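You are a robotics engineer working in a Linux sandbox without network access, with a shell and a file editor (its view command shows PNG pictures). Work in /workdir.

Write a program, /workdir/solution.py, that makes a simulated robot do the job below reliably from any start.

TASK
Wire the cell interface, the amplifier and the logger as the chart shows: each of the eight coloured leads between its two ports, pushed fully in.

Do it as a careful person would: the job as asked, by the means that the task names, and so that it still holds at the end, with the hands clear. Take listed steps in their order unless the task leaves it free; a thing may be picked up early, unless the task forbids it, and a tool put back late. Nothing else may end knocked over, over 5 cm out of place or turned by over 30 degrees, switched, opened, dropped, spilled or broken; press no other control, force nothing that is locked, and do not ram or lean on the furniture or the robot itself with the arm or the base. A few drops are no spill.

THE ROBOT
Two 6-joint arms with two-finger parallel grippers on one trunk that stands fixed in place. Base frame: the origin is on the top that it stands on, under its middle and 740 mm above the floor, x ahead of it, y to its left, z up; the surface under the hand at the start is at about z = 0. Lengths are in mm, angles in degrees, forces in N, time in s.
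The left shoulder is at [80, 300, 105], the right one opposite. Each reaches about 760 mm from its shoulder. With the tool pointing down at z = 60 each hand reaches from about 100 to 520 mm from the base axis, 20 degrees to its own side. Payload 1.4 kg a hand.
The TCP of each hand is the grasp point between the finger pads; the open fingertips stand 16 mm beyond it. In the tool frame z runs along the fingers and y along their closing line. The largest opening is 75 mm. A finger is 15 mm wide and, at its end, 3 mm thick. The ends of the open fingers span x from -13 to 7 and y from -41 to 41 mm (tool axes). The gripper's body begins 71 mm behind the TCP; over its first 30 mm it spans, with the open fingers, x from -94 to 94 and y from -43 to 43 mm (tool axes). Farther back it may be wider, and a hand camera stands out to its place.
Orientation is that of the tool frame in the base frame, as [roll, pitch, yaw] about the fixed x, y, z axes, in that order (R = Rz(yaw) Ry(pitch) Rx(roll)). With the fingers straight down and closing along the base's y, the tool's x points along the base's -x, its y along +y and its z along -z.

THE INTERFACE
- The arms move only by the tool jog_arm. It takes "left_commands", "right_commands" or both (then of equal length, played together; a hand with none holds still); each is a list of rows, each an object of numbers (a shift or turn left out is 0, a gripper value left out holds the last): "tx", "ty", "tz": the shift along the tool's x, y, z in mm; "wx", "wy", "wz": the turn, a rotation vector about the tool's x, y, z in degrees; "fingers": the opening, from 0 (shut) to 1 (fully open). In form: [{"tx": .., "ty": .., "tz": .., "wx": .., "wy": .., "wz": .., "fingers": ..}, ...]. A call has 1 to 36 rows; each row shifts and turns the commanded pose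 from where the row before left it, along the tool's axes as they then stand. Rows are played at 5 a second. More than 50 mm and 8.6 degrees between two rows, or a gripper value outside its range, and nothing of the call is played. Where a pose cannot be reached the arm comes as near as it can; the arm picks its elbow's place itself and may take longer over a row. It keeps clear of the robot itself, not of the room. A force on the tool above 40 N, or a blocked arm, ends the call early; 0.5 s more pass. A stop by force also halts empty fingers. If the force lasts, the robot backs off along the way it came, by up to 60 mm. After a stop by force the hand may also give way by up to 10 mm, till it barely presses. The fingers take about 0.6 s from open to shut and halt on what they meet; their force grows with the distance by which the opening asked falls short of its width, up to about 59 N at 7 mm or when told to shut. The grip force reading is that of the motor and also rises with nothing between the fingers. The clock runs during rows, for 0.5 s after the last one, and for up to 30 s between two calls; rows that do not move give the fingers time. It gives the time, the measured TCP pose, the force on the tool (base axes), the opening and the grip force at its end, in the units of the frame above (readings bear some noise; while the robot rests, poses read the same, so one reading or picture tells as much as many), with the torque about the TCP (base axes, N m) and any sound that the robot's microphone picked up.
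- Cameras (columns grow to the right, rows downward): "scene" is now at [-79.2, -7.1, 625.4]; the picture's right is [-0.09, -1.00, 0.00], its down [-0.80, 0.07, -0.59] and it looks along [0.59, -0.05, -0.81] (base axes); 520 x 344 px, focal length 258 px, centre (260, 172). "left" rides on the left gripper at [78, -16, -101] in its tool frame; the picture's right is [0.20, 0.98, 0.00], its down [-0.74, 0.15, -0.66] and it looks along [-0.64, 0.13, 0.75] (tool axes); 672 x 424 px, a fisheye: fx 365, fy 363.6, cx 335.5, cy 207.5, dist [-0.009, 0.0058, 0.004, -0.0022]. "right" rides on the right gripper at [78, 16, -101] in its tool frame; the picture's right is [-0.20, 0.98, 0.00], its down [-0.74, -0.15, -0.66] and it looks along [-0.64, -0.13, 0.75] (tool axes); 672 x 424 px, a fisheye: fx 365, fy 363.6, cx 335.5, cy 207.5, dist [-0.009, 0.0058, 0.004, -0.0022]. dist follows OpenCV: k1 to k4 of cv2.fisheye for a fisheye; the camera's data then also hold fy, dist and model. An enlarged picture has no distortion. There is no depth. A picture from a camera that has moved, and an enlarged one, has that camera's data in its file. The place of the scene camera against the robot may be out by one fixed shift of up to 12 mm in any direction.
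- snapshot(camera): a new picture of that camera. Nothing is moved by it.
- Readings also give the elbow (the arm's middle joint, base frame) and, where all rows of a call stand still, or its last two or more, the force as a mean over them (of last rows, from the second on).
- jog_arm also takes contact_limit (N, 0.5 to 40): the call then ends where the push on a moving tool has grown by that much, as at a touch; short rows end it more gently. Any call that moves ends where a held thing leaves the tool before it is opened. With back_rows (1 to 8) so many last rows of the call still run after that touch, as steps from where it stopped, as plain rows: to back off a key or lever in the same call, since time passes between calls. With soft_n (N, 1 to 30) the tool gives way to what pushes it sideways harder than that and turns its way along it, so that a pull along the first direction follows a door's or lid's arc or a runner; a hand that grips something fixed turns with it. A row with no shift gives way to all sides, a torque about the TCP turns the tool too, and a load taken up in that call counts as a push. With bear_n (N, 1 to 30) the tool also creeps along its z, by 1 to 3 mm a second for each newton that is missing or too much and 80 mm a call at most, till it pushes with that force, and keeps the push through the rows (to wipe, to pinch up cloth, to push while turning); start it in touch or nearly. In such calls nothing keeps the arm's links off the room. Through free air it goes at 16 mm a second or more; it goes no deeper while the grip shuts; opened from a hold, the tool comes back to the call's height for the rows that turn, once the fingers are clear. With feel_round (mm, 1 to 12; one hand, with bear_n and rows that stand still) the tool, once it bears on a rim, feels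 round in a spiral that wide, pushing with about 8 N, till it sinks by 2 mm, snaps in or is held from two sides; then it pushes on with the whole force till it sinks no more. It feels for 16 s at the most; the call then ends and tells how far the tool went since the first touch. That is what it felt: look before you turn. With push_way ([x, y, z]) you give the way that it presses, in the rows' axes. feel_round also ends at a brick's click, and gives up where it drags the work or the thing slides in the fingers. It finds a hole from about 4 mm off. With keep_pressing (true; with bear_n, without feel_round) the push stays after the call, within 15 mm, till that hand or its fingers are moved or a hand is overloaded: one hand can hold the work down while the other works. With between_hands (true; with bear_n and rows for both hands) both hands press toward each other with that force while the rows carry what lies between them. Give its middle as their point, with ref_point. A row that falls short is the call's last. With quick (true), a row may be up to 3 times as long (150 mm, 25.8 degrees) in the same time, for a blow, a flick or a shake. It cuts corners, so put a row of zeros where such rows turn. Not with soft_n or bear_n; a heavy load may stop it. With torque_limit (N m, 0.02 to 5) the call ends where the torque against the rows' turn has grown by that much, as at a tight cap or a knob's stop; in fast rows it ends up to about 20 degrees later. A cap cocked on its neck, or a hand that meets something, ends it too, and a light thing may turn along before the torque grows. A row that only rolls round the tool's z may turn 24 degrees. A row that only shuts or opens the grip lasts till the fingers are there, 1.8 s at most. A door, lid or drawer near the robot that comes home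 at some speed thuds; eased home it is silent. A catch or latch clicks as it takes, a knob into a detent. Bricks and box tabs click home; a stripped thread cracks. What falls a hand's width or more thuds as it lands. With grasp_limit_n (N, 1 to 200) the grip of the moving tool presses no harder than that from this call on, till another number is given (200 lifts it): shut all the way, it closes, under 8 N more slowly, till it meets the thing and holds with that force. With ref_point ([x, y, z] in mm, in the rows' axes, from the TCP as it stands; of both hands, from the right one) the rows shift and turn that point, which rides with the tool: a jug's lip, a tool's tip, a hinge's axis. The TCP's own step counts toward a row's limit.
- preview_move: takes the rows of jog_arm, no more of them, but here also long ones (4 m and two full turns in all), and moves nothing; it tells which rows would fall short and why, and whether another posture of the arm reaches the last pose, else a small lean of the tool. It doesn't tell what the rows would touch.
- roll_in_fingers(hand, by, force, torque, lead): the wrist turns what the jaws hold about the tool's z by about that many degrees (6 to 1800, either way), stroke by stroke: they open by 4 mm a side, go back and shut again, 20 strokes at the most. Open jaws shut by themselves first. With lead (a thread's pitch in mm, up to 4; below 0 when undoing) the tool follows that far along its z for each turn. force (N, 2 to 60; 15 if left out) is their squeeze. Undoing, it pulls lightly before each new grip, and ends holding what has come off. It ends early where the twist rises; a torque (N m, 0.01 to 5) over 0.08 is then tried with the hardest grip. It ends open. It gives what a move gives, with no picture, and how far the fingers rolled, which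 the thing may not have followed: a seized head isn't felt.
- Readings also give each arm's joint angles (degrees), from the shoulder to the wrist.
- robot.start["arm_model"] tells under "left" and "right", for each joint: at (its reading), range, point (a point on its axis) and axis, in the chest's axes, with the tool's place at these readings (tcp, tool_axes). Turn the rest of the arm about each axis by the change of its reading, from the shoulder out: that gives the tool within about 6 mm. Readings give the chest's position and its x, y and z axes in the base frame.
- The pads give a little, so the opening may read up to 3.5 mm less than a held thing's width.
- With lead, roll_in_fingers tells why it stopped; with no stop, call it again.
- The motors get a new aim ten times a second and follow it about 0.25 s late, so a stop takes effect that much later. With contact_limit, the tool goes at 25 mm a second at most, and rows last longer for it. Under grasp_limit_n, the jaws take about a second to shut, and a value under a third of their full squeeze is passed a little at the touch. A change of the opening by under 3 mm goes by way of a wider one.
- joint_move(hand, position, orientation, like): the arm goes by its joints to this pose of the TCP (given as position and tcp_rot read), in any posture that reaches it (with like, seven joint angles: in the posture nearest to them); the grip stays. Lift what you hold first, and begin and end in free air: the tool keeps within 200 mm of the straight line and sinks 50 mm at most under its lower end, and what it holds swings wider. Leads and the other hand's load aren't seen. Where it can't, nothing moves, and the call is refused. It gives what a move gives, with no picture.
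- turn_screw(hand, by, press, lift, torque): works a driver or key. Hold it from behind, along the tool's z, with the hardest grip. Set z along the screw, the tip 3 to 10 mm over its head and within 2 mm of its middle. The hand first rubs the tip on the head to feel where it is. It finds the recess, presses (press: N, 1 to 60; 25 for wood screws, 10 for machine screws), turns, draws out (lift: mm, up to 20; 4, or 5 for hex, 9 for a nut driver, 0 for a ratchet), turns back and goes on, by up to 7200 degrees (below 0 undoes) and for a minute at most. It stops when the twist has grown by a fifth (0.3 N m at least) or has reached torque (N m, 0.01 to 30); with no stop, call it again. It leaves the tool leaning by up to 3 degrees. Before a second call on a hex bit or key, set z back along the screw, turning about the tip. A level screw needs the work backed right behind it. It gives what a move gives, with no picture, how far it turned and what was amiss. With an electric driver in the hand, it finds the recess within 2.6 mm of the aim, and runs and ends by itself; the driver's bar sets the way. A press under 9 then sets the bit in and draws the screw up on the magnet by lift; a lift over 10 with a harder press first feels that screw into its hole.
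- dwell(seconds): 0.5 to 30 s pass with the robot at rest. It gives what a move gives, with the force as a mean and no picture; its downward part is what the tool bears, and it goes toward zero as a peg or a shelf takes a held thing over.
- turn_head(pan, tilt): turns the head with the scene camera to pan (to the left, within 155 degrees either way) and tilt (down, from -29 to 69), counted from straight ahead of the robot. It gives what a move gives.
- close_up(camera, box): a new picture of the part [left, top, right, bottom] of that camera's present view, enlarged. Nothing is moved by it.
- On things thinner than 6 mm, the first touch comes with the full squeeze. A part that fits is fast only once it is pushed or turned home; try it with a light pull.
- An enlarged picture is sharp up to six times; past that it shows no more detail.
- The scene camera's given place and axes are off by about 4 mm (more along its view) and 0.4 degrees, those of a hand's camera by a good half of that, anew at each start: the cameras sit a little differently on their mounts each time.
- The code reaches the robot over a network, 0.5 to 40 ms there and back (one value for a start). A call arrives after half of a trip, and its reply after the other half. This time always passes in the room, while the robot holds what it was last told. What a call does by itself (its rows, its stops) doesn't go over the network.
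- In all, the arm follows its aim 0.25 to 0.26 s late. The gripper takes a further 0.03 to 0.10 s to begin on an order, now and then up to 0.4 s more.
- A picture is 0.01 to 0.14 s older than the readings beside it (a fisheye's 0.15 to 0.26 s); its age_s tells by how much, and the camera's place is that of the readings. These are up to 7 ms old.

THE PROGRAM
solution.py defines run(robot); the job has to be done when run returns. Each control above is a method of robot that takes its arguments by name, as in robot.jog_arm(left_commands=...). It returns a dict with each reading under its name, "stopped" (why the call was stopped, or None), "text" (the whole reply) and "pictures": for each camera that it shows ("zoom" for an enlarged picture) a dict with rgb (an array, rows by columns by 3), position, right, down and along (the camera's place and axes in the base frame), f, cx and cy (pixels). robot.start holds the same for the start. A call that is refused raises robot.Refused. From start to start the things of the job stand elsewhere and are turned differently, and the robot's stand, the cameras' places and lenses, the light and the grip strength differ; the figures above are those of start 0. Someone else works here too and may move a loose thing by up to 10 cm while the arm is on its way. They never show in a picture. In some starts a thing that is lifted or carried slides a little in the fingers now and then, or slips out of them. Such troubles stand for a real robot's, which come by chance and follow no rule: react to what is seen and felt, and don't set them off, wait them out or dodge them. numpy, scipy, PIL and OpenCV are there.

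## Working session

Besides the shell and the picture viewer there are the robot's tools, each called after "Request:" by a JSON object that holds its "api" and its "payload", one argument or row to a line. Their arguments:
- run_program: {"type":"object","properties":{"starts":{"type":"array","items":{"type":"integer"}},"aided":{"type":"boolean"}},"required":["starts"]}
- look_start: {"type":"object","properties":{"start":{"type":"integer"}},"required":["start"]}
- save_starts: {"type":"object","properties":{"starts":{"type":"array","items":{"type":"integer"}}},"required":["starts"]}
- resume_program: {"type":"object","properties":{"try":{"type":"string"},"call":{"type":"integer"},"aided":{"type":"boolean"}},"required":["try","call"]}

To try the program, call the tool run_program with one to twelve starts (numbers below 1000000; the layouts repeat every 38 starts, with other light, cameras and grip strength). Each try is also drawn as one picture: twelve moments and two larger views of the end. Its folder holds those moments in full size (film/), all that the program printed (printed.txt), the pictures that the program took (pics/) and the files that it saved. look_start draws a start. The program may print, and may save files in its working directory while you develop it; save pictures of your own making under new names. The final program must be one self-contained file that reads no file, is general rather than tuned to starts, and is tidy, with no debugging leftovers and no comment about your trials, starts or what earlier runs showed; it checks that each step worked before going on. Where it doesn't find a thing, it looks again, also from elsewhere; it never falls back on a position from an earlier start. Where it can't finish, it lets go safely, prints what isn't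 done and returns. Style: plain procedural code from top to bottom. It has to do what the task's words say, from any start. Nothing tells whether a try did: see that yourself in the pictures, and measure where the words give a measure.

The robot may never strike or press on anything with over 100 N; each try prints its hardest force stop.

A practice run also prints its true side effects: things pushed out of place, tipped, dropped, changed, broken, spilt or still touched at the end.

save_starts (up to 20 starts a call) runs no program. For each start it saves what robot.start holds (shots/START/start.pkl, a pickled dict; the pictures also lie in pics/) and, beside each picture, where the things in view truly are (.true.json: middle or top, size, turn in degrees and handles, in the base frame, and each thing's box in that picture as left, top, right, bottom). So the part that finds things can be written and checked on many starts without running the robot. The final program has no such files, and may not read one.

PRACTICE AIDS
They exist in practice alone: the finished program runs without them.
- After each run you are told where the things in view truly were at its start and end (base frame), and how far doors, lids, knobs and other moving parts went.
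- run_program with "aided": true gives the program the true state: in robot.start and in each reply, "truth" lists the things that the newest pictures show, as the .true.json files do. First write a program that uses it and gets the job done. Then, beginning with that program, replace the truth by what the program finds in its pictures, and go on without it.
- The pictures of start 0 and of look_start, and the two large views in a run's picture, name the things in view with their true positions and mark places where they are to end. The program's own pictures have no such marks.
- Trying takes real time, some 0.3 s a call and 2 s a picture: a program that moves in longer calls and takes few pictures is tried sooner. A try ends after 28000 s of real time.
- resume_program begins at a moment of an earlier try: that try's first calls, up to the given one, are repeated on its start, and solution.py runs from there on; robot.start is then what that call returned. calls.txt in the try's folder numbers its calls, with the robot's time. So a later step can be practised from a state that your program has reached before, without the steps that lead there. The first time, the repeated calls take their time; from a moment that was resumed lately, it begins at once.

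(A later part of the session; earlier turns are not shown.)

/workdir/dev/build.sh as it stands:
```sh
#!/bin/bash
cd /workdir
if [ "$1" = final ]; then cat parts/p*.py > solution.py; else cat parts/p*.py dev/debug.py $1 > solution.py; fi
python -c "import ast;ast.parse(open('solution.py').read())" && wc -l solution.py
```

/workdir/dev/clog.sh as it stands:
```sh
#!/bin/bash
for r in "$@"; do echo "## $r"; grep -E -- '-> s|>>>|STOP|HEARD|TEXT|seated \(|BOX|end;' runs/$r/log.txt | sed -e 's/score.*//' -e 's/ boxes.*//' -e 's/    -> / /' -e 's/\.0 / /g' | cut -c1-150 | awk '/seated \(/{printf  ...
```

Request:
{"api": "run_program", "payload": {
  "starts": [30,31,35,56,60,64]
}}

```text
start 30: the program ran to its end; ended at 441 s after 330 calls; force stops 0; side effects: none; picture: runs/044_start30/film.png
truly, at the start (base frame, mm): yellow lead middle [99.0, 87.0, 3.0]; yellow plug middle [147.0, 263.0, 7.0], turned -91.0 degrees; yellow plug middle [50.0, -89.0, 7.0], turned -127.0 degrees; purple lead middle [194.0, 190.0, 3.0]; purple plug middle [202.0, 8.0, 7.0], turned -109.0 degrees; white lead middle [248.0, 199.0, 3.0]; white plug middle [237.0, 382.0, 7.0], turned -66.0 degrees; white plug middle [257.0, 17.0, 7.0], turned -102.0 degrees; red lead middle [297.0, 201.0, 3.0]; red plug middle [281.0, 382.0, 7.0], turned -68.0 degrees; red plug middle [311.0, 19.0, 7.0], turned -105.0 degrees; green lead middle [153.0, -370.0, 3.0]; green plug middle [144.0, -188.0, 7.0], turned -67.0 degrees; green plug middle [160.0, -552.0, 7.0], turned -103.0 degrees; black lead middle [201.0, -295.0, 3.0]; black plug middle [184.0, -113.0, 7.0], turned -64.0 degrees
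truly, at the end (base frame, mm): yellow lead middle [99.0, 87.0, 3.0]; yellow plug middle [147.0, 263.0, 7.0], turned -91.0 degrees; yellow plug middle [50.0, -89.0, 7.0], turned -127.0 degrees; purple lead middle [179.0, 193.0, 3.0]; purple plug middle [185.0, 374.0, 7.0], turned -76.0 degrees; purple plug middle [145.0, 14.0, 7.0], turned -126.0 degrees; white lead middle [247.0, 199.0, 3.0]; white plug middle [237.0, 382.0, 7.0], turned -65.0 degrees; white plug middle [256.0, 17.0, 7.0], turned -101.0 degrees; red lead middle [273.0, 58.0, 25.0]; red plug middle [349.0, 185.0, 42.0], turned -41.0 degrees; red plug middle [349.0, -69.0, 42.0], turned 107.0 degrees; green lead middle [150.0, -369.0, 3.0]; green plug middle [140.0, -185.0, 7.0], turned -49.0 degrees; green plug middle [160.0, -552.0, 7.0], turned -110.0 degrees; black lead middle [194.0, -225.0, 3.0]
stopped: enough
not done, or not seen to be fully in: yellow, green, blue, purple, white, black

start 31: the program ran to its end; ended at 474 s after 336 calls; force stops 0; side effects: none; picture: runs/044_start31/film.png
truly, at the start (base frame, mm): yellow lead middle [166.0, 291.0, 3.0]; yellow plug middle [192.0, 471.0, 7.0], turned -88.0 degrees; yellow plug middle [136.0, 113.0, 7.0], turned -115.0 degrees; purple lead middle [149.0, 195.0, 4.0]; purple plug middle [154.0, 13.0, 7.0], turned -115.0 degrees; white lead middle [348.0, 312.0, 3.0]; white plug middle [389.0, 490.0, 7.0], turned -82.0 degrees; white plug middle [306.0, 135.0, 7.0], turned -118.0 degrees; red lead middle [394.0, 339.0, 3.0]; red plug middle [435.0, 516.0, 7.0], turned -86.0 degrees; red plug middle [350.0, 161.0, 7.0], turned -123.0 degrees; green lead middle [201.0, -85.0, 7.0]; green plug middle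 [253.0, 89.0, 7.0], turned -105.0 degrees; green plug middle [146.0, -260.0, 7.0], turned -91.0 degrees; black lead middle [243.0, -162.0, 3.0]; black plug middle [240.0, 21.0, 7.0], turned -87.0 degrees
truly, at the end (base frame, mm): yellow lead middle [166.0, 291.0, 3.0]; yellow plug middle [192.0, 471.0, 7.0], turned -88.0 degrees; yellow plug middle [136.0, 113.0, 7.0], turned -115.0 degrees; purple lead middle [149.0, 195.0, 4.0]; purple plug middle [154.0, 13.0, 7.0], turned -115.0 degrees; white lead middle [255.0, 235.0, 3.0]; white plug middle [293.0, 408.0, 7.0], turned -81.0 degrees; white plug middle [207.0, 61.0, 7.0], turned -119.0 degrees; red lead middle [328.0, 208.0, 20.0]; red plug middle [399.0, 81.0, 42.0], turned 0.0 degrees; red plug middle [399.0, 335.0, 42.0], turned 178.0 degrees; green lead middle [191.0, -84.0, 7.0]; green plug middle [247.0, 89.0, 7.0], turned 99.0 degrees; green plug middle [146.0, -260.0, 7.0], turned -92.0 degrees; black lead middle [318.0, -209.0, 13.0]; black plug middle [378.0, -361.0, 7.0], turned -3.0 degrees
stopped: enough
not done, or not seen to be fully in: yellow, green, blue, purple, white, black

start 35: the program ran to its end; ended at 468 s after 351 calls; force stops 0; side effects: none; picture: runs/044_start35/film.png
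truly, at the start (base frame, mm): yellow lead middle [160.0, 295.0, 3.0]; yellow plug middle [199.0, 473.0, 7.0], turned -88.0 degrees; yellow plug middle [120.0, 117.0, 7.0], turned -124.0 degrees; purple lead middle [256.0, 283.0, 3.0]; purple plug middle [252.0, 465.0, 7.0], turned -75.0 degrees; purple plug middle [258.0, 100.0, 7.0], turned -111.0 degrees; white lead middle [301.0, 260.0, 3.0]; white plug middle [305.0, 443.0, 7.0], turned -71.0 degrees; white plug middle [294.0, 78.0, 7.0], turned -107.0 degrees; red lead middle [348.0, 266.0, 3.0]; red plug middle [367.0, 448.0, 7.0], turned -79.0 degrees; red plug middle [328.0, 85.0, 7.0], turned -116.0 degrees; green lead middle [241.0, -265.0, 3.0]; green plug middle [223.0, -85.0, 7.0], turned -68.0 degrees; green plug middle [256.0, -446.0, 7.0], turned -101.0 degrees; black lead middle [234.0, -157.0, 5.0]
truly, at the end (base frame, mm): yellow lead middle [160.0, 295.0, 3.0]; yellow plug middle [199.0, 473.0, 7.0], turned -88.0 degrees; yellow plug middle [120.0, 117.0, 7.0], turned -124.0 degrees; purple lead middle [256.0, 283.0, 3.0]; purple plug middle [252.0, 465.0, 7.0], turned -75.0 degrees; purple plug middle [258.0, 100.0, 7.0], turned -137.0 degrees; white lead middle [221.0, -123.0, 16.0]; white plug middle [368.0, -174.0, 42.0], turned 9.0 degrees; white plug middle [195.0, 20.0, 7.0], turned 82.0 degrees; red lead middle [317.0, 209.0, 21.0]; red plug middle [399.0, 81.0, 42.0], turned -17.0 degrees; red plug middle [380.0, 340.0, 42.0], turned 134.0 degrees; green lead middle [239.0, -265.0, 3.0]; green plug middle [215.0, -84.0, 7.0], turned -61.0 degrees; green plug middle [256.0, -447.0, 7.0], turned -112.0 degrees; black lead middle [235.0, -152.0, 5.0]
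stopped: enough
not done, or not seen to be fully in: yellow, green, blue, purple, white, black

start 56: the program ran to its end; ended at 450 s after 334 calls; force stops 0; side effects: none; picture: runs/044_start56/film.png
truly, at the start (base frame, mm): yellow lead middle [137.0, 27.0, 3.0]; yellow plug middle [153.0, 209.0, 7.0], turned -81.0 degrees; yellow plug middle [120.0, -154.0, 7.0], turned -117.0 degrees; purple lead middle [251.0, 93.0, 3.0]; purple plug middle [253.0, 276.0, 7.0], turned -77.0 degrees; purple plug middle [248.0, -89.0, 7.0], turned -112.0 degrees; white lead middle [192.0, 4.0, 3.0]; white plug middle [191.0, 187.0, 7.0], turned -69.0 degrees; white plug middle [191.0, -178.0, 7.0], turned -105.0 degrees; red lead middle [374.0, 84.0, 3.0]; red plug middle [426.0, 259.0, 7.0], turned -62.0 degrees; red plug middle [368.0, -102.0, 7.0], turned -141.0 degrees; green lead middle [233.0, -405.0, 3.0]; green plug middle [231.0, -222.0, 7.0], turned -68.0 degrees; green plug middle [232.0, -587.0, 7.0], turned -105.0 degrees; black lead middle [336.0, -474.0, 3.0]
truly, at the end (base frame, mm): yellow lead middle [137.0, 27.0, 3.0]; yellow plug middle [153.0, 209.0, 7.0], turned -81.0 degrees; yellow plug middle [120.0, -154.0, 7.0], turned -117.0 degrees; purple lead middle [255.0, -144.0, 15.0]; purple plug middle [399.0, -215.0, 42.0], turned 46.0 degrees; purple plug middle [220.0, 7.0, 7.0], turned -138.0 degrees; white lead middle [192.0, 4.0, 3.0]; white plug middle [191.0, 187.0, 7.0], turned -65.0 degrees; white plug middle [191.0, -178.0, 7.0], turned 89.0 degrees; red lead middle [307.0, 82.0, 26.0]; red plug middle [292.0, 260.0, 7.0], turned -159.0 degrees; red plug middle [262.0, -94.0, 7.0], turned -21.0 degrees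; green lead middle [231.0, -403.0, 3.0]; green plug middle [233.0, -220.0, 7.0], turned -68.0 degrees; green plug middle [232.0, -587.0, 7.0], turned -133.0 degrees; black lead middle [296.0, -364.0, 23.0]
stopped: enough
not done, or not seen to be fully in: red, orange, yellow, green, purple, white

start 60: the program ran to its end; ended at 451 s after 344 calls; force stops 0; side effects: none; picture: runs/044_start60/film.png
truly, at the start (base frame, mm): yellow lead middle [118.0, 51.0, 3.0]; yellow plug middle [126.0, 233.0, 7.0], turned -78.0 degrees; yellow plug middle [109.0, -131.0, 7.0], turned -114.0 degrees; purple lead middle [211.0, 84.0, 3.0]; purple plug middle [163.0, 261.0, 7.0], turned -61.0 degrees; purple plug middle [257.0, -92.0, 7.0], turned -97.0 degrees; white lead middle [312.0, 120.0, 3.0]; white plug middle [309.0, 302.0, 7.0], turned -68.0 degrees; white plug middle [314.0, -63.0, 7.0], turned -104.0 degrees; red lead middle [385.0, 118.0, 3.0]; red plug middle [437.0, 293.0, 7.0], turned -83.0 degrees; red plug middle [351.0, -61.0, 7.0], turned -129.0 degrees; green lead middle [177.0, -380.0, 3.0]; green plug middle [215.0, -201.0, 7.0], turned -81.0 degrees; green plug middle [137.0, -557.0, 7.0], turned -118.0 degrees; black lead middle [248.0, -363.0, 3.0]
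truly, at the end (base frame, mm): yellow lead middle [118.0, 51.0, 3.0]; yellow plug middle [126.0, 233.0, 7.0], turned -78.0 degrees; yellow plug middle [109.0, -131.0, 7.0], turned -114.0 degrees; purple lead middle [211.0, 83.0, 3.0]; purple plug middle [163.0, 261.0, 7.0], turned -54.0 degrees; purple plug middle [256.0, -95.0, 7.0], turned -127.0 degrees; white lead middle [312.0, 120.0, 3.0]; white plug middle [309.0, 302.0, 7.0], turned -68.0 degrees; white plug middle [314.0, -63.0, 7.0], turned 159.0 degrees; red lead middle [312.0, 5.0, 22.0]; red plug middle [378.0, 136.0, 42.0], turned -54.0 degrees; red plug middle [398.0, -119.0, 42.0], turned -124.0 degrees; green lead middle [176.0, -380.0, 3.0]; green plug middle [203.0, -200.0, 7.0], turned -77.0 degrees; green plug middle [137.0, -557.0, 7.0], turned -117.0 degrees; black lead middle [248.0, -363.0, 3.0]
stopped: enough
not done, or not seen to be fully in: yellow, green, purple, white, black

start 64: the program ran to its end; ended at 451 s after 335 calls; force stops 0; side effects: none; picture: runs/044_start64/film.png
truly, at the start (base frame, mm): yellow lead middle [117.0, -29.0, 3.0]; yellow plug middle [93.0, 152.0, 7.0], turned -68.0 degrees; yellow plug middle [140.0, -210.0, 7.0], turned -104.0 degrees; purple lead middle [216.0, 112.0, 3.0]; purple plug middle [194.0, 293.0, 7.0], turned -69.0 degrees; purple plug middle [238.0, -69.0, 7.0], turned -105.0 degrees; white lead middle [304.0, 141.0, 3.0]; white plug middle [310.0, 324.0, 7.0], turned -71.0 degrees; white plug middle [296.0, -41.0, 7.0], turned -107.0 degrees; red lead middle [396.0, 124.0, 3.0]; red plug middle [437.0, 302.0, 7.0], turned -86.0 degrees; red plug middle [353.0, -54.0, 7.0], turned -123.0 degrees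; green lead middle [169.0, -289.0, 3.0]; green plug middle [166.0, -106.0, 7.0], turned -68.0 degrees; green plug middle [170.0, -471.0, 7.0], turned -105.0 degrees; black lead middle [226.0, -303.0, 5.0]
truly, at the end (base frame, mm): yellow lead middle [117.0, -29.0, 3.0]; yellow plug middle [93.0, 152.0, 7.0], turned -68.0 degrees; yellow plug middle [140.0, -210.0, 7.0], turned -104.0 degrees; purple lead middle [202.0, 111.0, 3.0]; purple plug middle [194.0, 293.0, 7.0], turned -60.0 degrees; purple plug middle [225.0, -71.0, 7.0], turned -93.0 degrees; white lead middle [304.0, 141.0, 3.0]; white plug middle [310.0, 324.0, 7.0], turned -71.0 degrees; white plug middle [296.0, -41.0, 7.0], turned -115.0 degrees; red lead middle [328.0, 9.0, 24.0]; red plug middle [399.0, -119.0, 42.0], turned 62.0 degrees; red plug middle [399.0, 135.0, 42.0], turned 154.0 degrees; green lead middle [169.0, -289.0, 3.0]; green plug middle [166.0, -106.0, 7.0], turned -65.0 degrees; green plug middle [170.0, -471.0, 7.0], turned -105.0 degrees; black lead middle [276.0, -278.0, 3.0]
stopped: enough
not done, or not seen to be fully in: yellow, green, purple, white, black
```

```bash
cd /workdir && dev/clog.sh 044_start30 044_start31 044_start35 044_start56 044_start60 044_start64 | grep -v STOP | cut -c1-140; grep -h "lay down" runs/044*/log.txt | awk '{print $NF}' | xargs
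```

```text
## 044_start30

[42 t49] s2 red [276. 378.] 93 left grasp 0 42 cost 2561 port (0, 0) land 223 -73 -69 cpu 3.3 =>13.32
[79 t106] s3 red [227. -39.] -58 left grasp 0 42 cost 753 DRAW to [170.6  10.5] -58  cpu 1.2
[102 t134] s4 red [176. -26.] -81 left grasp 0 42 cost 51 port (1, 1)  cpu 0.8 =>13.48
[142 t182] s5 blue [ 382. -509.] -78 right grasp 0 4 cost 2560 MOVE to [ 230. -507.] -90 land 230 -150 90 cpu 0.9
[169 t229] s6 orange [ 255. -430.] -96 right grasp 0 42 cost 2633 port (0, 1) land 223 -106 -69 cpu 2.1 =>13.20
[206 t282] s7 orange [231. -77.] -70 left grasp 0 42 cost 748 DRAW to [188.2 -15.4] -70  cpu 1.9
[229 t312] s8 orange [201. -43.] -57 left grasp 0 42 cost 46 port (1, 0)  cpu 0.8 =>13.49
[266 t356] s9 blue [ 250. -196.] 72 right grasp 0 42 cost 3004 port (1, 5) land 238 -456 -65 cpu 2.8 =>13.54
[307 t412] s10 blue [ 211. -365.] -58 right grasp 0 22 cost 815 DRAW to [ 202.1 -290.7] -58  cpu 1.5
[330 t440] >>> stopped: enough
[330 t440] >>> not done, or not seen to be fully in: yellow, green, blue, purple, white, black
[330 t440] end; real 446 s, cpu 56 s
## 044_start31

[42 t50] s2 red [415. 516.] 75 left grasp -12 42 cost 2138 port (1, 1) land 250 340 73 cpu 1.9 =>13.52
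[80 t106] s3 red [252. 304.] 61 left grasp 0 42 cost 761 DRAW to [265.9 230.2] 61  cpu 1.8
[103 t137] s4 red [276. 274.] 39 left grasp 0 42 cost 48 port (0, 0)  cpu 0.8 =>13.44
[140 t179] s5 orange [312. -75.] 96 right grasp 0 42 cost 2323 port (1, 0) land 286 -142 -65 cpu 3.1 =>13.42
[181 t237] s6 orange [ 288. -118.] -58 left grasp 0 42 cost 753 DRAW to [278.8 -43.7] -58  cpu 1.8
[204 t266] s7 orange [294. -70.] -51 left grasp 0 42 cost 64 port (0, 1)  cpu 1.0 =>13.24
[240 t312] s8 blue [ 371. -256.] -90 right grasp 0 4 cost 2378 MOVE to [ 270. -357.] -90 land 270 0 90 cpu 2.2
[267 t361] s9 white [369. 491.] 72 left grasp 0 22 cost 2773 MOVE to [270. 400.] 90 land 270 43 -90 cpu 3.3
[294 t409] s10 black [ 240. -337.] -87 right grasp 0 42 cost 2891 port (1, 7) land 363 -356 -49 cpu 4.7 =>13.53
[336 t473] >>> stopped: enough
[336 t473] >>> not done, or not seen to be fully in: yellow, green, blue, purple, white, black
[336 t473] end; real 495 s, cpu 60 s
## 044_start35

[42 t50] s2 red [319.  92.] -96 left grasp 0 42 cost 2336 port (0, 0) land 192 91 -81 cpu 2.8 =>13.69
[84 t112] s3 red [203. 119.] -75 left grasp 0 42 cost 767 DRAW to [227.3 189.7] -75  cpu 1.5
[107 t140] s4 red [218. 142.] -51 left grasp -24 42 cost 110 port (1, 1)  cpu 0.8 =>13.60
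[150 t188] s5 blue [ 366. -386.] -87 right grasp 0 22 cost 2469 MOVE to [ 190. -407.] -90 land 190 -50 90 cpu 1.7
[177 t235] s6 orange [280.  -2.] 93 right grasp 0 42 cost 2607 port (1, 0) land 270 -143 -69 cpu 2.0 =>13.57
[215 t290] s7 orange [ 277. -135.] -64 left grasp 0 42 cost 750 DRAW to [253.6 -63.8] -64  cpu 2.1
[238 t319] s8 orange [260. -92.] -63 left grasp 0 42 cost 59 port (0, 1)  cpu 0.8 =>13.61
[275 t365] s9 white [292. 442.] 84 left grasp 0 42 cost 2728 port (2, 0) land 187 78 81 cpu 0.9 =>12.16
[328 t438] s10 white [169.   1.] 78 right grasp 0 42 cost 821 DRAW to [217.  -56.6] 78  cpu 1.1
[351 t466] >>> stopped: enough
[351 t466] >>> not done, or not seen to be fully in: yellow, green, blue, purple, white, black
[351 t466] end; real 479 s, cpu 55 s
## 044_start56

[40 t47] s2 blue [ 348. -582.] -90 right grasp 12 42 cost 2293 port (1, 5) land 208 -2 81 cpu 4.9 =>13.58
[88 t117] s3 blue [217. -44.] 67 right grasp 0 42 cost 817 DRAW to [ 263.6 -103. ] 67  cpu 1.2
[99 t137] TEXT ["right hand out of reach, approached as far as the arm can: row 1 (row 1: the arm can't take that pose from this posture; sh
[112 t146] s4 blue [290. -76.] 51 right grasp 0 42 cost 125 port (0, 4)  cpu 1.0 =>13.42
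[148 t189] s5 black [ 318. -298.] 90 right grasp 0 42 cost 2394 port (1, 7) land 353 -564 -49 cpu 2.7 =>13.56
[186 t245] s6 black [ 324. -521.] -44 right grasp 0 42 cost 754 DRAW to [ 260.  -481.3] -44  cpu 1.2
[209 t273] s7 black [ 275. -512.] -69 right grasp 0 42 cost 51 port (2, 1)  cpu 0.9 =>13.43
[246 t318] s8 red [411. 250.] 78 left grasp 0 4 cost 2419 MOVE to [270. 300.] 75 land 178 -45 -105 cpu 1.4
[273 t367] s9 purple [240. 268.] 87 right grasp 0 42 cost 2811 port (1, 4) land 263 39 69 cpu 0.8 =>13.30
[311 t420] s10 purple [252.   4.] 55 right grasp 0 42 cost 756 DRAW to [190.7 -38.9] 55  cpu 1.8
[334 t449] >>> stopped: enough
[334 t449] >>> not done, or not seen to be fully in: red, orange, yellow, green, purple, white
[334 t449] end; real 465 s, cpu 53 s
## 044_start60

[42 t48] s2 red [342. -62.] -102 left grasp 12 42 cost 2135 port (1, 1) land 232 130 77 cpu 3.0 =>13.53
[79 t103] s3 red [237. 111.] 81 right grasp 0 42 cost 749 DRAW to [242.   36.4] 81  cpu 1.4
[102 t132] s4 red [237.  62.] 87 right grasp 0 42 cost 48 port (0, 0)  cpu 0.9 =>13.66
[142 t180] s5 blue [ 412. -550.] -78 right grasp 24 42 cost 2187 port (1, 5) land 173 -17 89 cpu 0.9 =>13.40
[186 t242] s6 blue [213. -78.] 97 right grasp 0 42 cost 749 DRAW to [ 208.2 -152.4] 97  cpu 0.8
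[209 t270] s7 blue [ 200. -120.] 99 right grasp 0 42 cost 62 port (0, 4)  cpu 0.9 =>13.37
[246 t315] s8 orange [ 272. -496.] -90 right grasp 0 42 cost 2608 port (1, 0) land 287 -351 -65 cpu 2.8 =>13.42
[284 t371] s9 orange [ 272. -313.] -69 right grasp 0 42 cost 764 DRAW to [ 278.7 -237.9] -69  cpu 2.7
[307 t402] s10 orange [ 290. -270.] -42 right grasp 0 42 cost 49 port (0, 1)  cpu 0.9 =>13.10
[344 t449] >>> stopped: enough
[344 t449] >>> not done, or not seen to be fully in: yellow, green, purple, white, black
[344 t449] end; real 460 s, cpu 53 s
## 044_start64

[42 t48] s2 red [354. -53.] -102 left grasp 12 42 cost 2046 port (0, 0) land 302 -128 -65 cpu 2.3 =>13.45
[79 t107] s3 red [296. -84.] -52 left grasp 0 42 cost 761 DRAW to [227.6 -51.8] -52  cpu 1.4
[102 t137] s4 red [249. -98.] -72 left grasp 0 42 cost 46 port (1, 1)  cpu 0.8 =>13.62
[138 t180] s5 blue [ 318. -564.] -90 right grasp 0 42 cost 2389 port (1, 5) land 297 -509 -65 cpu 1.1 =>13.44
[176 t235] s6 blue [ 295. -473.] -66 right grasp 0 42 cost 770 DRAW to [ 277.8 -400.5] -66  cpu 1.2
[199 t264] s7 blue [ 286. -434.] -60 right grasp 0 42 cost 48 port (0, 4)  cpu 0.8 =>13.54
[237 t313] s8 orange [ 184. -534.] -102 right grasp 0 42 cost 2857 port (1, 0) land 280 -349 -69 cpu 3.0 =>13.43
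[275 t370] s9 orange [ 246. -284.] -44 right grasp 0 42 cost 789 DRAW to [ 215.4 -215.7] -44  cpu 1.9
[298 t402] s10 orange [ 236. -274.] -60 left grasp 0 42 cost 52 port (0, 1)  cpu 1.2 =>13.47
[335 t450] >>> stopped: enough
[335 t450] >>> not done, or not seen to be fully in: yellow, green, purple, white, black
[335 t450] end; real 461 s, cpu 52 s
4.4 12.9 1.7 2.7 1.8 1.8 13.0 13.0 1.4 13.0 1.6 1.4 12.4 1.5 12.9 1.4 5.6 1.8 2.0 2.3 1.8 1.6
```

```bash
cd /workdir && dev/build.sh && cp -r parts parts_045 && awk 'length>120{print FILENAME": "FNR": "length}' parts/*.py
```

```text
1906 solution.py
parts/p6_plan.py: 14: 122
parts/p6_plan.py: 76: 121
parts/p6_plan.py: 171: 121
parts/p6_plan.py: 433: 124
```

Request:
{"api": "run_program", "payload": {
  "starts": [68,73,94,102,71,75,48,69,41,42,43,44]
}}

```text
start 68: the program ran to its end; ended at 1201 s after 862 calls; force stops 0; side effects: none; picture: runs/045_start68/film.png
truly, at the start (base frame, mm): yellow lead middle [99.0, 87.0, 3.0]; yellow plug middle [147.0, 263.0, 7.0], turned -91.0 degrees; yellow plug middle [50.0, -89.0, 7.0], turned -127.0 degrees; purple lead middle [194.0, 190.0, 3.0]; purple plug middle [202.0, 8.0, 7.0], turned -109.0 degrees; white lead middle [248.0, 199.0, 3.0]; white plug middle [237.0, 382.0, 7.0], turned -66.0 degrees; white plug middle [257.0, 17.0, 7.0], turned -102.0 degrees; red lead middle [297.0, 201.0, 3.0]; red plug middle [281.0, 382.0, 7.0], turned -68.0 degrees; red plug middle [311.0, 19.0, 7.0], turned -105.0 degrees; green lead middle [153.0, -370.0, 3.0]; green plug middle [144.0, -188.0, 7.0], turned -67.0 degrees; green plug middle [160.0, -552.0, 7.0], turned -103.0 degrees; black lead middle [201.0, -295.0, 3.0]; black plug middle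 [184.0, -113.0, 7.0], turned -64.0 degrees
truly, at the end (base frame, mm): yellow lead middle [275.0, -6.0, 40.0]; yellow plug middle [349.0, -133.0, 42.0], turned 162.0 degrees; yellow plug middle [349.0, 121.0, 42.0], turned -143.0 degrees; purple lead middle [261.0, -73.0, 28.0]; purple plug middle [349.0, -165.0, 42.0], turned 95.0 degrees; purple plug middle [349.0, 25.0, 42.0], turned -97.0 degrees; white lead middle [250.0, -279.0, 25.0]; white plug middle [337.0, -329.0, 42.0], turned -6.0 degrees; white plug middle [348.0, -229.0, 42.0], turned -134.0 degrees; red lead middle [273.0, 58.0, 24.0]; red plug middle [349.0, 185.0, 42.0], turned -42.0 degrees; red plug middle [349.0, -69.0, 42.0], turned 125.0 degrees; green lead middle [257.0, -7.0, 25.0]; green plug middle [349.0, 89.0, 42.0], turned 58.0 degrees; green plug middle [348.0, -101.0, 42.0], turned -160.0 degrees; black lead middle [243.0, -311.0, 21.0]
orange lead: something is under the fingers
orange lead: something is under the fingers
orange lead: something is under the fingers
all eight leads are fully in

start 73: the program ran to its end; ended at 1120 s after 806 calls; force stops 0; side effects: none; picture: runs/045_start73/film.png
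truly, at the start (base frame, mm): yellow lead middle [160.0, 295.0, 3.0]; yellow plug middle [199.0, 473.0, 7.0], turned -88.0 degrees; yellow plug middle [120.0, 117.0, 7.0], turned -124.0 degrees; purple lead middle [256.0, 283.0, 3.0]; purple plug middle [252.0, 465.0, 7.0], turned -75.0 degrees; purple plug middle [258.0, 100.0, 7.0], turned -111.0 degrees; white lead middle [301.0, 260.0, 3.0]; white plug middle [305.0, 443.0, 7.0], turned -71.0 degrees; white plug middle [294.0, 78.0, 7.0], turned -107.0 degrees; red lead middle [348.0, 266.0, 3.0]; red plug middle [367.0, 448.0, 7.0], turned -79.0 degrees; red plug middle [328.0, 85.0, 7.0], turned -116.0 degrees; green lead middle [241.0, -265.0, 3.0]; green plug middle [223.0, -85.0, 7.0], turned -68.0 degrees; green plug middle [256.0, -446.0, 7.0], turned -101.0 degrees; black lead middle [234.0, -157.0, 5.0]
truly, at the end (base frame, mm): yellow lead middle [315.0, 143.0, 30.0]; yellow plug middle [384.0, 276.0, 42.0], turned 10.0 degrees; purple lead middle [316.0, 63.0, 26.0]; purple plug middle [390.0, 180.0, 42.0], turned -78.0 degrees; purple plug middle [398.0, -15.0, 42.0], turned -179.0 degrees; white lead middle [293.0, -120.0, 19.0]; white plug middle [368.0, -175.0, 42.0], turned -46.0 degrees; white plug middle [398.0, -79.0, 42.0], turned 142.0 degrees; red lead middle [320.0, 208.0, 22.0]; red plug middle [399.0, 81.0, 42.0], turned 28.0 degrees; red plug middle [380.0, 339.0, 42.0], turned -165.0 degrees; green lead middle [309.0, 163.0, 28.0]; green plug middle [386.0, 244.0, 42.0], turned -86.0 degrees; black lead middle [283.0, -148.0, 22.0]; black plug middle [399.0, -111.0, 42.0], turned 70.0 degrees; black plug middle [367.0, -207.0, 42.0], turned -96.0 degrees
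blue lead: there is no room for the hand
blue lead: there is no room for the hand
all eight leads are fully in

start 94: the program ran to its end; ended at 875 s after 621 calls; force stops 0; side effects: none; picture: runs/045_start94/film.png
truly, at the start (base frame, mm): yellow lead middle [137.0, 27.0, 3.0]; yellow plug middle [153.0, 209.0, 7.0], turned -81.0 degrees; yellow plug middle [120.0, -154.0, 7.0], turned -117.0 degrees; purple lead middle [251.0, 93.0, 3.0]; purple plug middle [253.0, 276.0, 7.0], turned -77.0 degrees; purple plug middle [248.0, -89.0, 7.0], turned -112.0 degrees; white lead middle [192.0, 4.0, 3.0]; white plug middle [191.0, 187.0, 7.0], turned -69.0 degrees; white plug middle [191.0, -178.0, 7.0], turned -105.0 degrees; red lead middle [374.0, 84.0, 3.0]; red plug middle [426.0, 259.0, 7.0], turned -62.0 degrees; red plug middle [368.0, -102.0, 7.0], turned -141.0 degrees; green lead middle [233.0, -405.0, 3.0]; green plug middle [231.0, -222.0, 7.0], turned -68.0 degrees; green plug middle [232.0, -587.0, 7.0], turned -105.0 degrees; black lead middle [336.0, -474.0, 3.0]
truly, at the end (base frame, mm): yellow lead middle [311.0, -59.0, 30.0]; yellow plug middle [398.0, -183.0, 42.0], turned 21.0 degrees; yellow plug middle [370.0, 75.0, 42.0], turned -144.0 degrees; purple lead middle [306.0, -122.0, 21.0]; purple plug middle [398.0, -215.0, 42.0], turned -4.0 degrees; purple plug middle [377.0, -21.0, 42.0], turned -130.0 degrees; white lead middle [233.0, -347.0, 13.0]; white plug middle [398.0, -279.0, 42.0], turned 47.0 degrees; red lead middle [88.0, 8.0, 3.0]; red plug middle [130.0, -176.0, 7.0], turned 115.0 degrees; red plug middle [45.0, 191.0, 7.0], turned -93.0 degrees; green lead middle [296.0, -62.0, 22.0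]; green plug middle [372.0, 43.0, 42.0], turned -4.0 degrees; green plug middle [398.0, -151.0, 42.0], turned -156.0 degrees; black lead middle [301.0, -357.0, 19.0]; black plug middle [399.0, -405.0, 42.0], turned 90.0 degrees
not done, or not seen to be fully in: red, white

start 102: the program ran to its end; ended at 997 s after 717 calls; force stops 0; side effects: none; picture: runs/045_start102/film.png
truly, at the start (base frame, mm): yellow lead middle [117.0, -29.0, 3.0]; yellow plug middle [93.0, 152.0, 7.0], turned -68.0 degrees; yellow plug middle [140.0, -210.0, 7.0], turned -104.0 degrees; purple lead middle [216.0, 112.0, 3.0]; purple plug middle [194.0, 293.0, 7.0], turned -69.0 degrees; purple plug middle [238.0, -69.0, 7.0], turned -105.0 degrees; white lead middle [304.0, 141.0, 3.0]; white plug middle [310.0, 324.0, 7.0], turned -71.0 degrees; white plug middle [296.0, -41.0, 7.0], turned -107.0 degrees; red lead middle [396.0, 124.0, 3.0]; red plug middle [437.0, 302.0, 7.0], turned -86.0 degrees; red plug middle [353.0, -54.0, 7.0], turned -123.0 degrees; green lead middle [169.0, -289.0, 3.0]; green plug middle [166.0, -106.0, 7.0], turned -68.0 degrees; green plug middle [170.0, -471.0, 7.0], turned -105.0 degrees; black lead middle [226.0, -303.0, 5.0]
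truly, at the end (base frame, mm): yellow lead middle [323.0, -56.0, 38.0]; yellow plug middle [399.0, -183.0, 42.0], turned -8.0 degrees; yellow plug middle [399.0, 71.0, 42.0], turned 60.0 degrees; purple lead middle [312.0, -120.0, 22.0]; purple plug middle [399.0, -215.0, 42.0], turned 88.0 degrees; purple plug middle [398.0, -25.0, 42.0], turned -156.0 degrees; white lead middle [298.0, -322.0, 27.0]; white plug middle [385.0, -379.0, 42.0], turned 17.0 degrees; white plug middle [398.0, -279.0, 42.0], turned 152.0 degrees; red lead middle [328.0, 8.0, 23.0]; red plug middle [399.0, -119.0, 42.0], turned 17.0 degrees; red plug middle [399.0, 135.0, 42.0], turned 148.0 degrees; green lead middle [307.0, -57.0, 26.0]; green plug middle [399.0, 39.0, 42.0], turned 85.0 degrees; green plug middle [399.0, -151.0, 42.0], turned -146.0 degrees; black lead middle [292.0, -346.0, 20.0]
all eight leads are fully in

start 71: the program ran to its end; ended at 1093 s after 799 calls; force stops 0; side effects: none; picture: runs/045_start71/film.png
truly, at the start (base frame, mm): yellow lead middle [102.0, 42.0, 3.0]; yellow plug middle [127.0, 223.0, 7.0], turned -84.0 degrees; yellow plug middle [76.0, -138.0, 7.0], turned -119.0 degrees; purple lead middle [255.0, 90.0, 3.0]; purple plug middle [239.0, 272.0, 7.0], turned -71.0 degrees; purple plug middle [270.0, -91.0, 7.0], turned -106.0 degrees; white lead middle [309.0, 121.0, 3.0]; white plug middle [309.0, 304.0, 7.0], turned -69.0 degrees; white plug middle [307.0, -61.0, 7.0], turned -106.0 degrees; red lead middle [406.0, 122.0, 3.0]; red plug middle [444.0, 300.0, 7.0], turned -84.0 degrees; red plug middle [370.0, -57.0, 7.0], turned -123.0 degrees; green lead middle [181.0, -337.0, 3.0]; green plug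 middle [216.0, -158.0, 7.0], turned -80.0 degrees; green plug middle [145.0, -516.0, 7.0], turned -117.0 degrees; black lead middle [363.0, -493.0, 3.0]
truly, at the end (base frame, mm): yellow lead middle [325.0, -55.0, 34.0]; yellow plug middle [399.0, -183.0, 42.0], turned -98.0 degrees; yellow plug middle [399.0, 71.0, 42.0], turned -117.0 degrees; purple lead middle [307.0, -120.0, 27.0]; purple plug middle [399.0, -215.0, 42.0], turned -64.0 degrees; purple plug middle [399.0, -25.0, 42.0], turned -65.0 degrees; white lead middle [306.0, -331.0, 21.0]; white plug middle [396.0, -380.0, 42.0], turned -3.0 degrees; white plug middle [398.0, -279.0, 42.0], turned -145.0 degrees; red lead middle [333.0, 8.0, 20.0]; red plug middle [399.0, -119.0, 42.0], turned 65.0 degrees; red plug middle [399.0, 135.0, 42.0], turned -147.0 degrees; green lead middle [308.0, -58.0, 27.0]; green plug middle [399.0, 39.0, 42.0], turned -43.0 degrees; green plug middle [399.0, -151.0, 42.0], turned -138.0 degrees; black lead middle [307.0, -363.0, 20.0]
purple lead: the fingers shut on 18.1 mm
purple lead: the fingers shut on 18.1 mm
all eight leads are fully in

start 75: the program ran to its end; ended at 897 s after 643 calls; force stops 0; side effects: none; picture: runs/045_start75/film.png
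truly, at the start (base frame, mm): yellow lead middle [161.0, 68.0, 5.0]; yellow plug middle [217.0, 239.0, 7.0], turned -115.0 degrees; yellow plug middle [107.0, -104.0, 7.0], turned -129.0 degrees; purple lead middle [176.0, 141.0, 3.0]; purple plug middle [171.0, 323.0, 7.0], turned -67.0 degrees; purple plug middle [187.0, -40.0, 7.0], turned -115.0 degrees; white lead middle [290.0, 161.0, 3.0]; white plug middle [293.0, 344.0, 7.0], turned -70.0 degrees; white plug middle [286.0, -21.0, 7.0], turned -106.0 degrees; red lead middle [357.0, 178.0, 3.0]; red plug middle [374.0, 360.0, 7.0], turned -79.0 degrees; red plug middle [338.0, -3.0, 7.0], turned -115.0 degrees; green lead middle [232.0, -408.0, 3.0]; green plug middle [247.0, -225.0, 7.0], turned -74.0 degrees; green plug middle [216.0, -589.0, 7.0], turned -110.0 degrees; black lead middle [342.0, -196.0, 4.0]
truly, at the end (base frame, mm): yellow lead middle [320.0, -12.0, 35.0]; yellow plug middle [399.0, -133.0, 42.0], turned 100.0 degrees; yellow plug middle [399.0, 121.0, 42.0], turned -115.0 degrees; purple lead middle [315.0, -62.0, 42.0]; purple plug middle [399.0, -165.0, 42.0], turned 88.0 degrees; purple plug middle [398.0, 25.0, 42.0], turned -154.0 degrees; white lead middle [305.0, -274.0, 20.0]; white plug middle [394.0, -329.0, 42.0], turned 15.0 degrees; white plug middle [398.0, -229.0, 42.0], turned -155.0 degrees; red lead middle [329.0, 58.0, 21.0]; red plug middle [399.0, -69.0, 42.0], turned 40.0 degrees; red plug middle [399.0, 185.0, 42.0], turned 119.0 degrees; green lead middle [314.0, -8.0, 27.0]; green plug middle [399.0, -101.0, 42.0], turned -79.0 degrees; green plug middle [399.0, 89.0, 42.0], turned 93.0 degrees; black lead middle [382.0, -157.0, 11.0]
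not done, or not seen to be fully in: black

start 48: the program ran to its end; ended at 929 s after 695 calls; force stops 0; side effects: none; picture: runs/045_start48/film.png
truly, at the start (base frame, mm): yellow lead middle [142.0, 107.0, 3.0]; yellow plug middle [172.0, 287.0, 7.0], turned -85.0 degrees; yellow plug middle [110.0, -73.0, 7.0], turned -121.0 degrees; purple lead middle [207.0, 121.0, 3.0]; purple plug middle [212.0, 304.0, 7.0], turned -78.0 degrees; purple plug middle [200.0, -61.0, 7.0], turned -113.0 degrees; white lead middle [248.0, 80.0, 3.0]; white plug middle [246.0, 262.0, 7.0], turned -68.0 degrees; white plug middle [249.0, -103.0, 7.0], turned -105.0 degrees; red lead middle [314.0, 128.0, 3.0]; red plug middle [342.0, 309.0, 7.0], turned -82.0 degrees; red plug middle [285.0, -52.0, 7.0], turned -119.0 degrees; green lead middle [157.0, -289.0, 3.0]; green plug middle [161.0, -106.0, 7.0], turned -70.0 degrees; green plug middle [152.0, -471.0, 7.0], turned -107.0 degrees; black lead middle [211.0, -373.0, 3.0]
truly, at the end (base frame, mm): yellow lead middle [274.0, -58.0, 39.0]; yellow plug middle [349.0, -183.0, 42.0], turned -70.0 degrees; yellow plug middle [349.0, 71.0, 42.0], turned -137.0 degrees; purple lead middle [262.0, -122.0, 24.0]; purple plug middle [348.0, -215.0, 42.0], turned 80.0 degrees; purple plug middle [349.0, -25.0, 42.0], turned -131.0 degrees; white lead middle [241.0, -326.0, 22.0]; white plug middle [349.0, -279.0, 42.0], turned 59.0 degrees; white plug middle [335.0, -380.0, 42.0], turned -56.0 degrees; red lead middle [271.0, 8.0, 30.0]; red plug middle [349.0, 135.0, 42.0], turned -76.0 degrees; red plug middle [349.0, -119.0, 42.0], turned 114.0 degrees; green lead middle [264.0, -57.0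, 25.0]; green plug middle [348.0, -151.0, 42.0], turned 49.0 degrees; green plug middle [349.0, 39.0, 42.0], turned -145.0 degrees; black lead middle [241.0, -360.0, 22.0]
all eight leads are fully in

start 69: the program ran to its end; ended at 1046 s after 759 calls; force stops 0; side effects: none; picture: runs/045_start69/film.png
truly, at the start (base frame, mm): yellow lead middle [166.0, 291.0, 3.0]; yellow plug middle [192.0, 471.0, 7.0], turned -88.0 degrees; yellow plug middle [136.0, 113.0, 7.0], turned -115.0 degrees; purple lead middle [149.0, 195.0, 4.0]; purple plug middle [154.0, 13.0, 7.0], turned -115.0 degrees; white lead middle [348.0, 312.0, 3.0]; white plug middle [389.0, 490.0, 7.0], turned -82.0 degrees; white plug middle [306.0, 135.0, 7.0], turned -118.0 degrees; red lead middle [394.0, 339.0, 3.0]; red plug middle [435.0, 516.0, 7.0], turned -86.0 degrees; red plug middle [350.0, 161.0, 7.0], turned -123.0 degrees; green lead middle [201.0, -85.0, 7.0]; green plug middle [253.0, 89.0, 7.0], turned -105.0 degrees; green plug middle [146.0, -260.0, 7.0], turned -91.0 degrees; black lead middle [243.0, -162.0, 3.0]; black plug middle [240.0, 21.0, 7.0], turned -87.0 degrees
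truly, at the end (base frame, mm): yellow lead middle [321.0, 143.0, 33.0]; yellow plug middle [399.0, 271.0, 42.0], turned -52.0 degrees; yellow plug middle [398.0, 17.0, 42.0], turned -164.0 degrees; purple lead middle [307.0, 81.0, 35.0]; purple plug middle [398.0, -15.0, 42.0], turned 44.0 degrees; purple plug middle [399.0, 175.0, 42.0], turned -100.0 degrees; white lead middle [308.0, -128.0, 19.0]; white plug middle [398.0, -173.0, 42.0], turned 30.0 degrees; white plug middle [398.0, -79.0, 42.0], turned -148.0 degrees; red lead middle [329.0, 208.0, 20.0]; red plug middle [399.0, 81.0, 42.0], turned 63.0 degrees; red plug middle [399.0, 335.0, 42.0], turned 116.0 degrees; green lead middle [319.0, 126.0, 26.0]; green plug middle [399.0, 239.0, 42.0], turned 77.0 degrees; green plug middle [399.0, 49.0, 42.0], turned -146.0 degrees; black lead middle [307.0, -159.0, 22.0]
all eight leads are fully in

start 41: the program ran to its end; ended at 1255 s after 866 calls; force stops 0; side effects: none; picture: runs/045_start41/film.png
truly, at the start (base frame, mm): yellow lead middle [190.0, 288.0, 3.0]; yellow plug middle [178.0, 471.0, 7.0], turned -72.0 degrees; yellow plug middle [200.0, 106.0, 7.0], turned -108.0 degrees; purple lead middle [261.0, 320.0, 3.0]; purple plug middle [268.0, 503.0, 7.0], turned -78.0 degrees; purple plug middle [252.0, 138.0, 7.0], turned -114.0 degrees; white lead middle [305.0, 310.0, 3.0]; white plug middle [304.0, 493.0, 7.0], turned -69.0 degrees; white plug middle [304.0, 128.0, 7.0], turned -106.0 degrees; red lead middle [373.0, 288.0, 3.0]; red plug middle [403.0, 470.0, 7.0], turned -25.0 degrees; red plug middle [383.0, 105.0, 7.0], turned -124.0 degrees; green lead middle [123.0, -84.0, 3.0]; green plug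 middle [64.0, 89.0, 7.0], turned -50.0 degrees; green plug middle [181.0, -257.0, 7.0], turned -87.0 degrees; black lead middle [214.0, -172.0, 3.0]
truly, at the end (base frame, mm): yellow lead middle [317.0, 141.0, 26.0]; yellow plug middle [372.0, 276.0, 42.0], turned 76.0 degrees; yellow plug middle [399.0, 18.0, 42.0], turned -100.0 degrees; purple lead middle [304.0, 77.0, 19.0]; purple plug middle [384.0, 181.0, 42.0], turned 2.0 degrees; purple plug middle [399.0, -14.0, 42.0], turned 171.0 degrees; white lead middle [307.0, -128.0, 25.0]; white plug middle [398.0, -173.0, 42.0], turned -12.0 degrees; white plug middle [398.0, -78.0, 42.0], turned -162.0 degrees; red lead middle [306.0, 214.0, 28.0]; red plug middle [399.0, 82.0, 42.0], turned -48.0 degrees; red plug middle [364.0, 340.0, 42.0], turned 174.0 degrees; green lead middle [297.0, 139.0, 32.0]; green plug middle [399.0, 49.0, 42.0], turned 28.0 degrees; green plug middle [376.0, 244.0, 42.0], turned 107.0 degrees; black lead middle [298.0, -158.0, 19.0]
all eight leads are fully in

start 42: the program ran to its end; ended at 1070 s after 765 calls; force stops 0; side effects: none; picture: runs/045_start42/film.png
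truly, at the start (base frame, mm): yellow lead middle [197.0, 125.0, 3.0]; yellow plug middle [213.0, 307.0, 7.0], turned -81.0 degrees; yellow plug middle [179.0, -57.0, 7.0], turned -117.0 degrees; purple lead middle [252.0, 161.0, 3.0]; purple plug middle [269.0, 342.0, 7.0], turned -81.0 degrees; purple plug middle [234.0, -21.0, 7.0], turned -117.0 degrees; white lead middle [392.0, 195.0, 3.0]; white plug middle [400.0, 378.0, 7.0], turned -72.0 degrees; white plug middle [382.0, 13.0, 7.0], turned -108.0 degrees; red lead middle [335.0, 201.0, 3.0]; red plug middle [331.0, 384.0, 7.0], turned -72.0 degrees; red plug middle [336.0, 19.0, 7.0], turned -109.0 degrees; green lead middle [154.0, -306.0, 3.0]; green plug middle [177.0, -124.0, 7.0], turned -76.0 degrees; green plug middle [130.0, -486.0, 7.0], turned -113.0 degrees; black lead middle [242.0, -298.0, 3.0]
truly, at the end (base frame, mm): yellow lead middle [323.0, -6.0, 26.0]; yellow plug middle [399.0, 121.0, 42.0], turned -16.0 degrees; yellow plug middle [399.0, -133.0, 42.0], turned -161.0 degrees; purple lead middle [318.0, -86.0, 28.0]; purple plug middle [399.0, 25.0, 42.0], turned 83.0 degrees; purple plug middle [399.0, -165.0, 42.0], turned -87.0 degrees; white lead middle [306.0, -275.0, 21.0]; white plug middle [397.0, -323.0, 42.0], turned 25.0 degrees; white plug middle [398.0, -229.0, 42.0], turned -145.0 degrees; red lead middle [326.0, 59.0, 21.0]; red plug middle [399.0, 185.0, 42.0], turned -54.0 degrees; red plug middle [398.0, -69.0, 42.0], turned -148.0 degrees; green lead middle [308.0, -7.0, 23.0]; green plug middle [399.0, 89.0, 42.0], turned 173.0 degrees; green plug middle [398.0, -101.0, 42.0], turned -175.0 degrees; black lead middle [307.0, -308.0, 20.0]
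all eight leads are fully in

start 43: the program ran to its end; ended at 992 s after 725 calls; force stops 0; side effects: none; picture: runs/045_start43/film.png
truly, at the start (base frame, mm): yellow lead middle [201.0, 197.0, 3.0]; yellow plug middle [229.0, 378.0, 7.0], turned -85.0 degrees; yellow plug middle [171.0, 17.0, 7.0], turned -120.0 degrees; purple lead middle [264.0, 343.0, 3.0]; purple plug middle [271.0, 526.0, 7.0], turned -78.0 degrees; purple plug middle [255.0, 161.0, 7.0], turned -114.0 degrees; white lead middle [382.0, 245.0, 5.0]; white plug middle [401.0, 428.0, 7.0], turned -85.0 degrees; white plug middle [386.0, 63.0, 7.0], turned 57.0 degrees; red lead middle [356.0, 324.0, 3.0]; red plug middle [354.0, 506.0, 7.0], turned -72.0 degrees; red plug middle [355.0, 141.0, 7.0], turned 106.0 degrees; green lead middle [234.0, -296.0, 3.0]; green plug middle [226.0, -110.0, 7.0], turned -9.0 degrees; green plug middle [305.0, -466.0, 7.0], turned -141.0 degrees; black lead middle [213.0, -117.0, 3.0]
truly, at the end (base frame, mm): yellow lead middle [321.0, 144.0, 35.0]; yellow plug middle [399.0, 271.0, 42.0], turned -107.0 degrees; yellow plug middle [398.0, 17.0, 42.0], turned -179.0 degrees; purple lead middle [322.0, 58.0, 27.0]; purple plug middle [399.0, 175.0, 42.0], turned 83.0 degrees; purple plug middle [399.0, -15.0, 42.0], turned -97.0 degrees; white lead middle [304.0, -139.0, 25.0]; white plug middle [398.0, -79.0, 42.0], turned 90.0 degrees; white plug middle [399.0, -173.0, 42.0], turned 90.0 degrees; red lead middle [324.0, 208.0, 23.0]; red plug middle [399.0, 335.0, 42.0], turned -54.0 degrees; red plug middle [399.0, 81.0, 42.0], turned 118.0 degrees; green lead middle [308.0, 151.0, 28.0]; green plug middle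 [399.0, 49.0, 42.0], turned -66.0 degrees; green plug middle [399.0, 239.0, 42.0], turned 100.0 degrees; black lead middle [298.0, -161.0, 21.0]
all eight leads are fully in

start 44: the program ran to its end; ended at 1019 s after 751 calls; force stops 0; side effects: none; picture: runs/045_start44/film.png
truly, at the start (base frame, mm): yellow lead middle [98.0, 73.0, 3.0]; yellow plug middle [140.0, 251.0, 7.0], turned -90.0 degrees; yellow plug middle [53.0, -104.0, 7.0], turned -125.0 degrees; purple lead middle [216.0, 160.0, 3.0]; purple plug middle [244.0, 340.0, 7.0], turned -85.0 degrees; purple plug middle [187.0, -20.0, 7.0], turned -120.0 degrees; white lead middle [280.0, 128.0, 3.0]; white plug middle [278.0, 310.0, 7.0], turned -68.0 degrees; white plug middle [281.0, -55.0, 7.0], turned -105.0 degrees; red lead middle [370.0, 121.0, 3.0]; red plug middle [375.0, 304.0, 7.0], turned -68.0 degrees; red plug middle [376.0, -61.0, 7.0], turned -112.0 degrees; green lead middle [244.0, -405.0, 4.0]; green plug middle [222.0, -227.0, 7.0], turned -73.0 degrees; green plug middle [249.0, -586.0, 7.0], turned -158.0 degrees; black lead middle [262.0, -315.0, 3.0]
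truly, at the end (base frame, mm): yellow lead middle [310.0, -8.0, 32.0]; yellow plug middle [378.0, 123.0, 42.0], turned 28.0 degrees; yellow plug middle [398.0, -133.0, 42.0], turned 150.0 degrees; purple lead middle [300.0, -73.0, 24.0]; purple plug middle [384.0, 28.0, 42.0], turned 19.0 degrees; purple plug middle [399.0, -165.0, 42.0], turned 134.0 degrees; white lead middle [307.0, -277.0, 21.0]; white plug middle [398.0, -323.0, 42.0], turned 16.0 degrees; white plug middle [398.0, -229.0, 42.0], turned 178.0 degrees; red lead middle [311.0, 57.0, 30.0]; red plug middle [399.0, -69.0, 42.0], turned 65.0 degrees; red plug middle [375.0, 187.0, 42.0], turned 136.0 degrees; green lead middle [306.0, -9.0, 23.0]; green plug middle [399.0, -101.0, 42.0], turned 0.0 degrees; green plug middle [381.0, 91.0, 42.0], turned -112.0 degrees; black lead middle [308.0, -310.0, 20.0]
all eight leads are fully in
```

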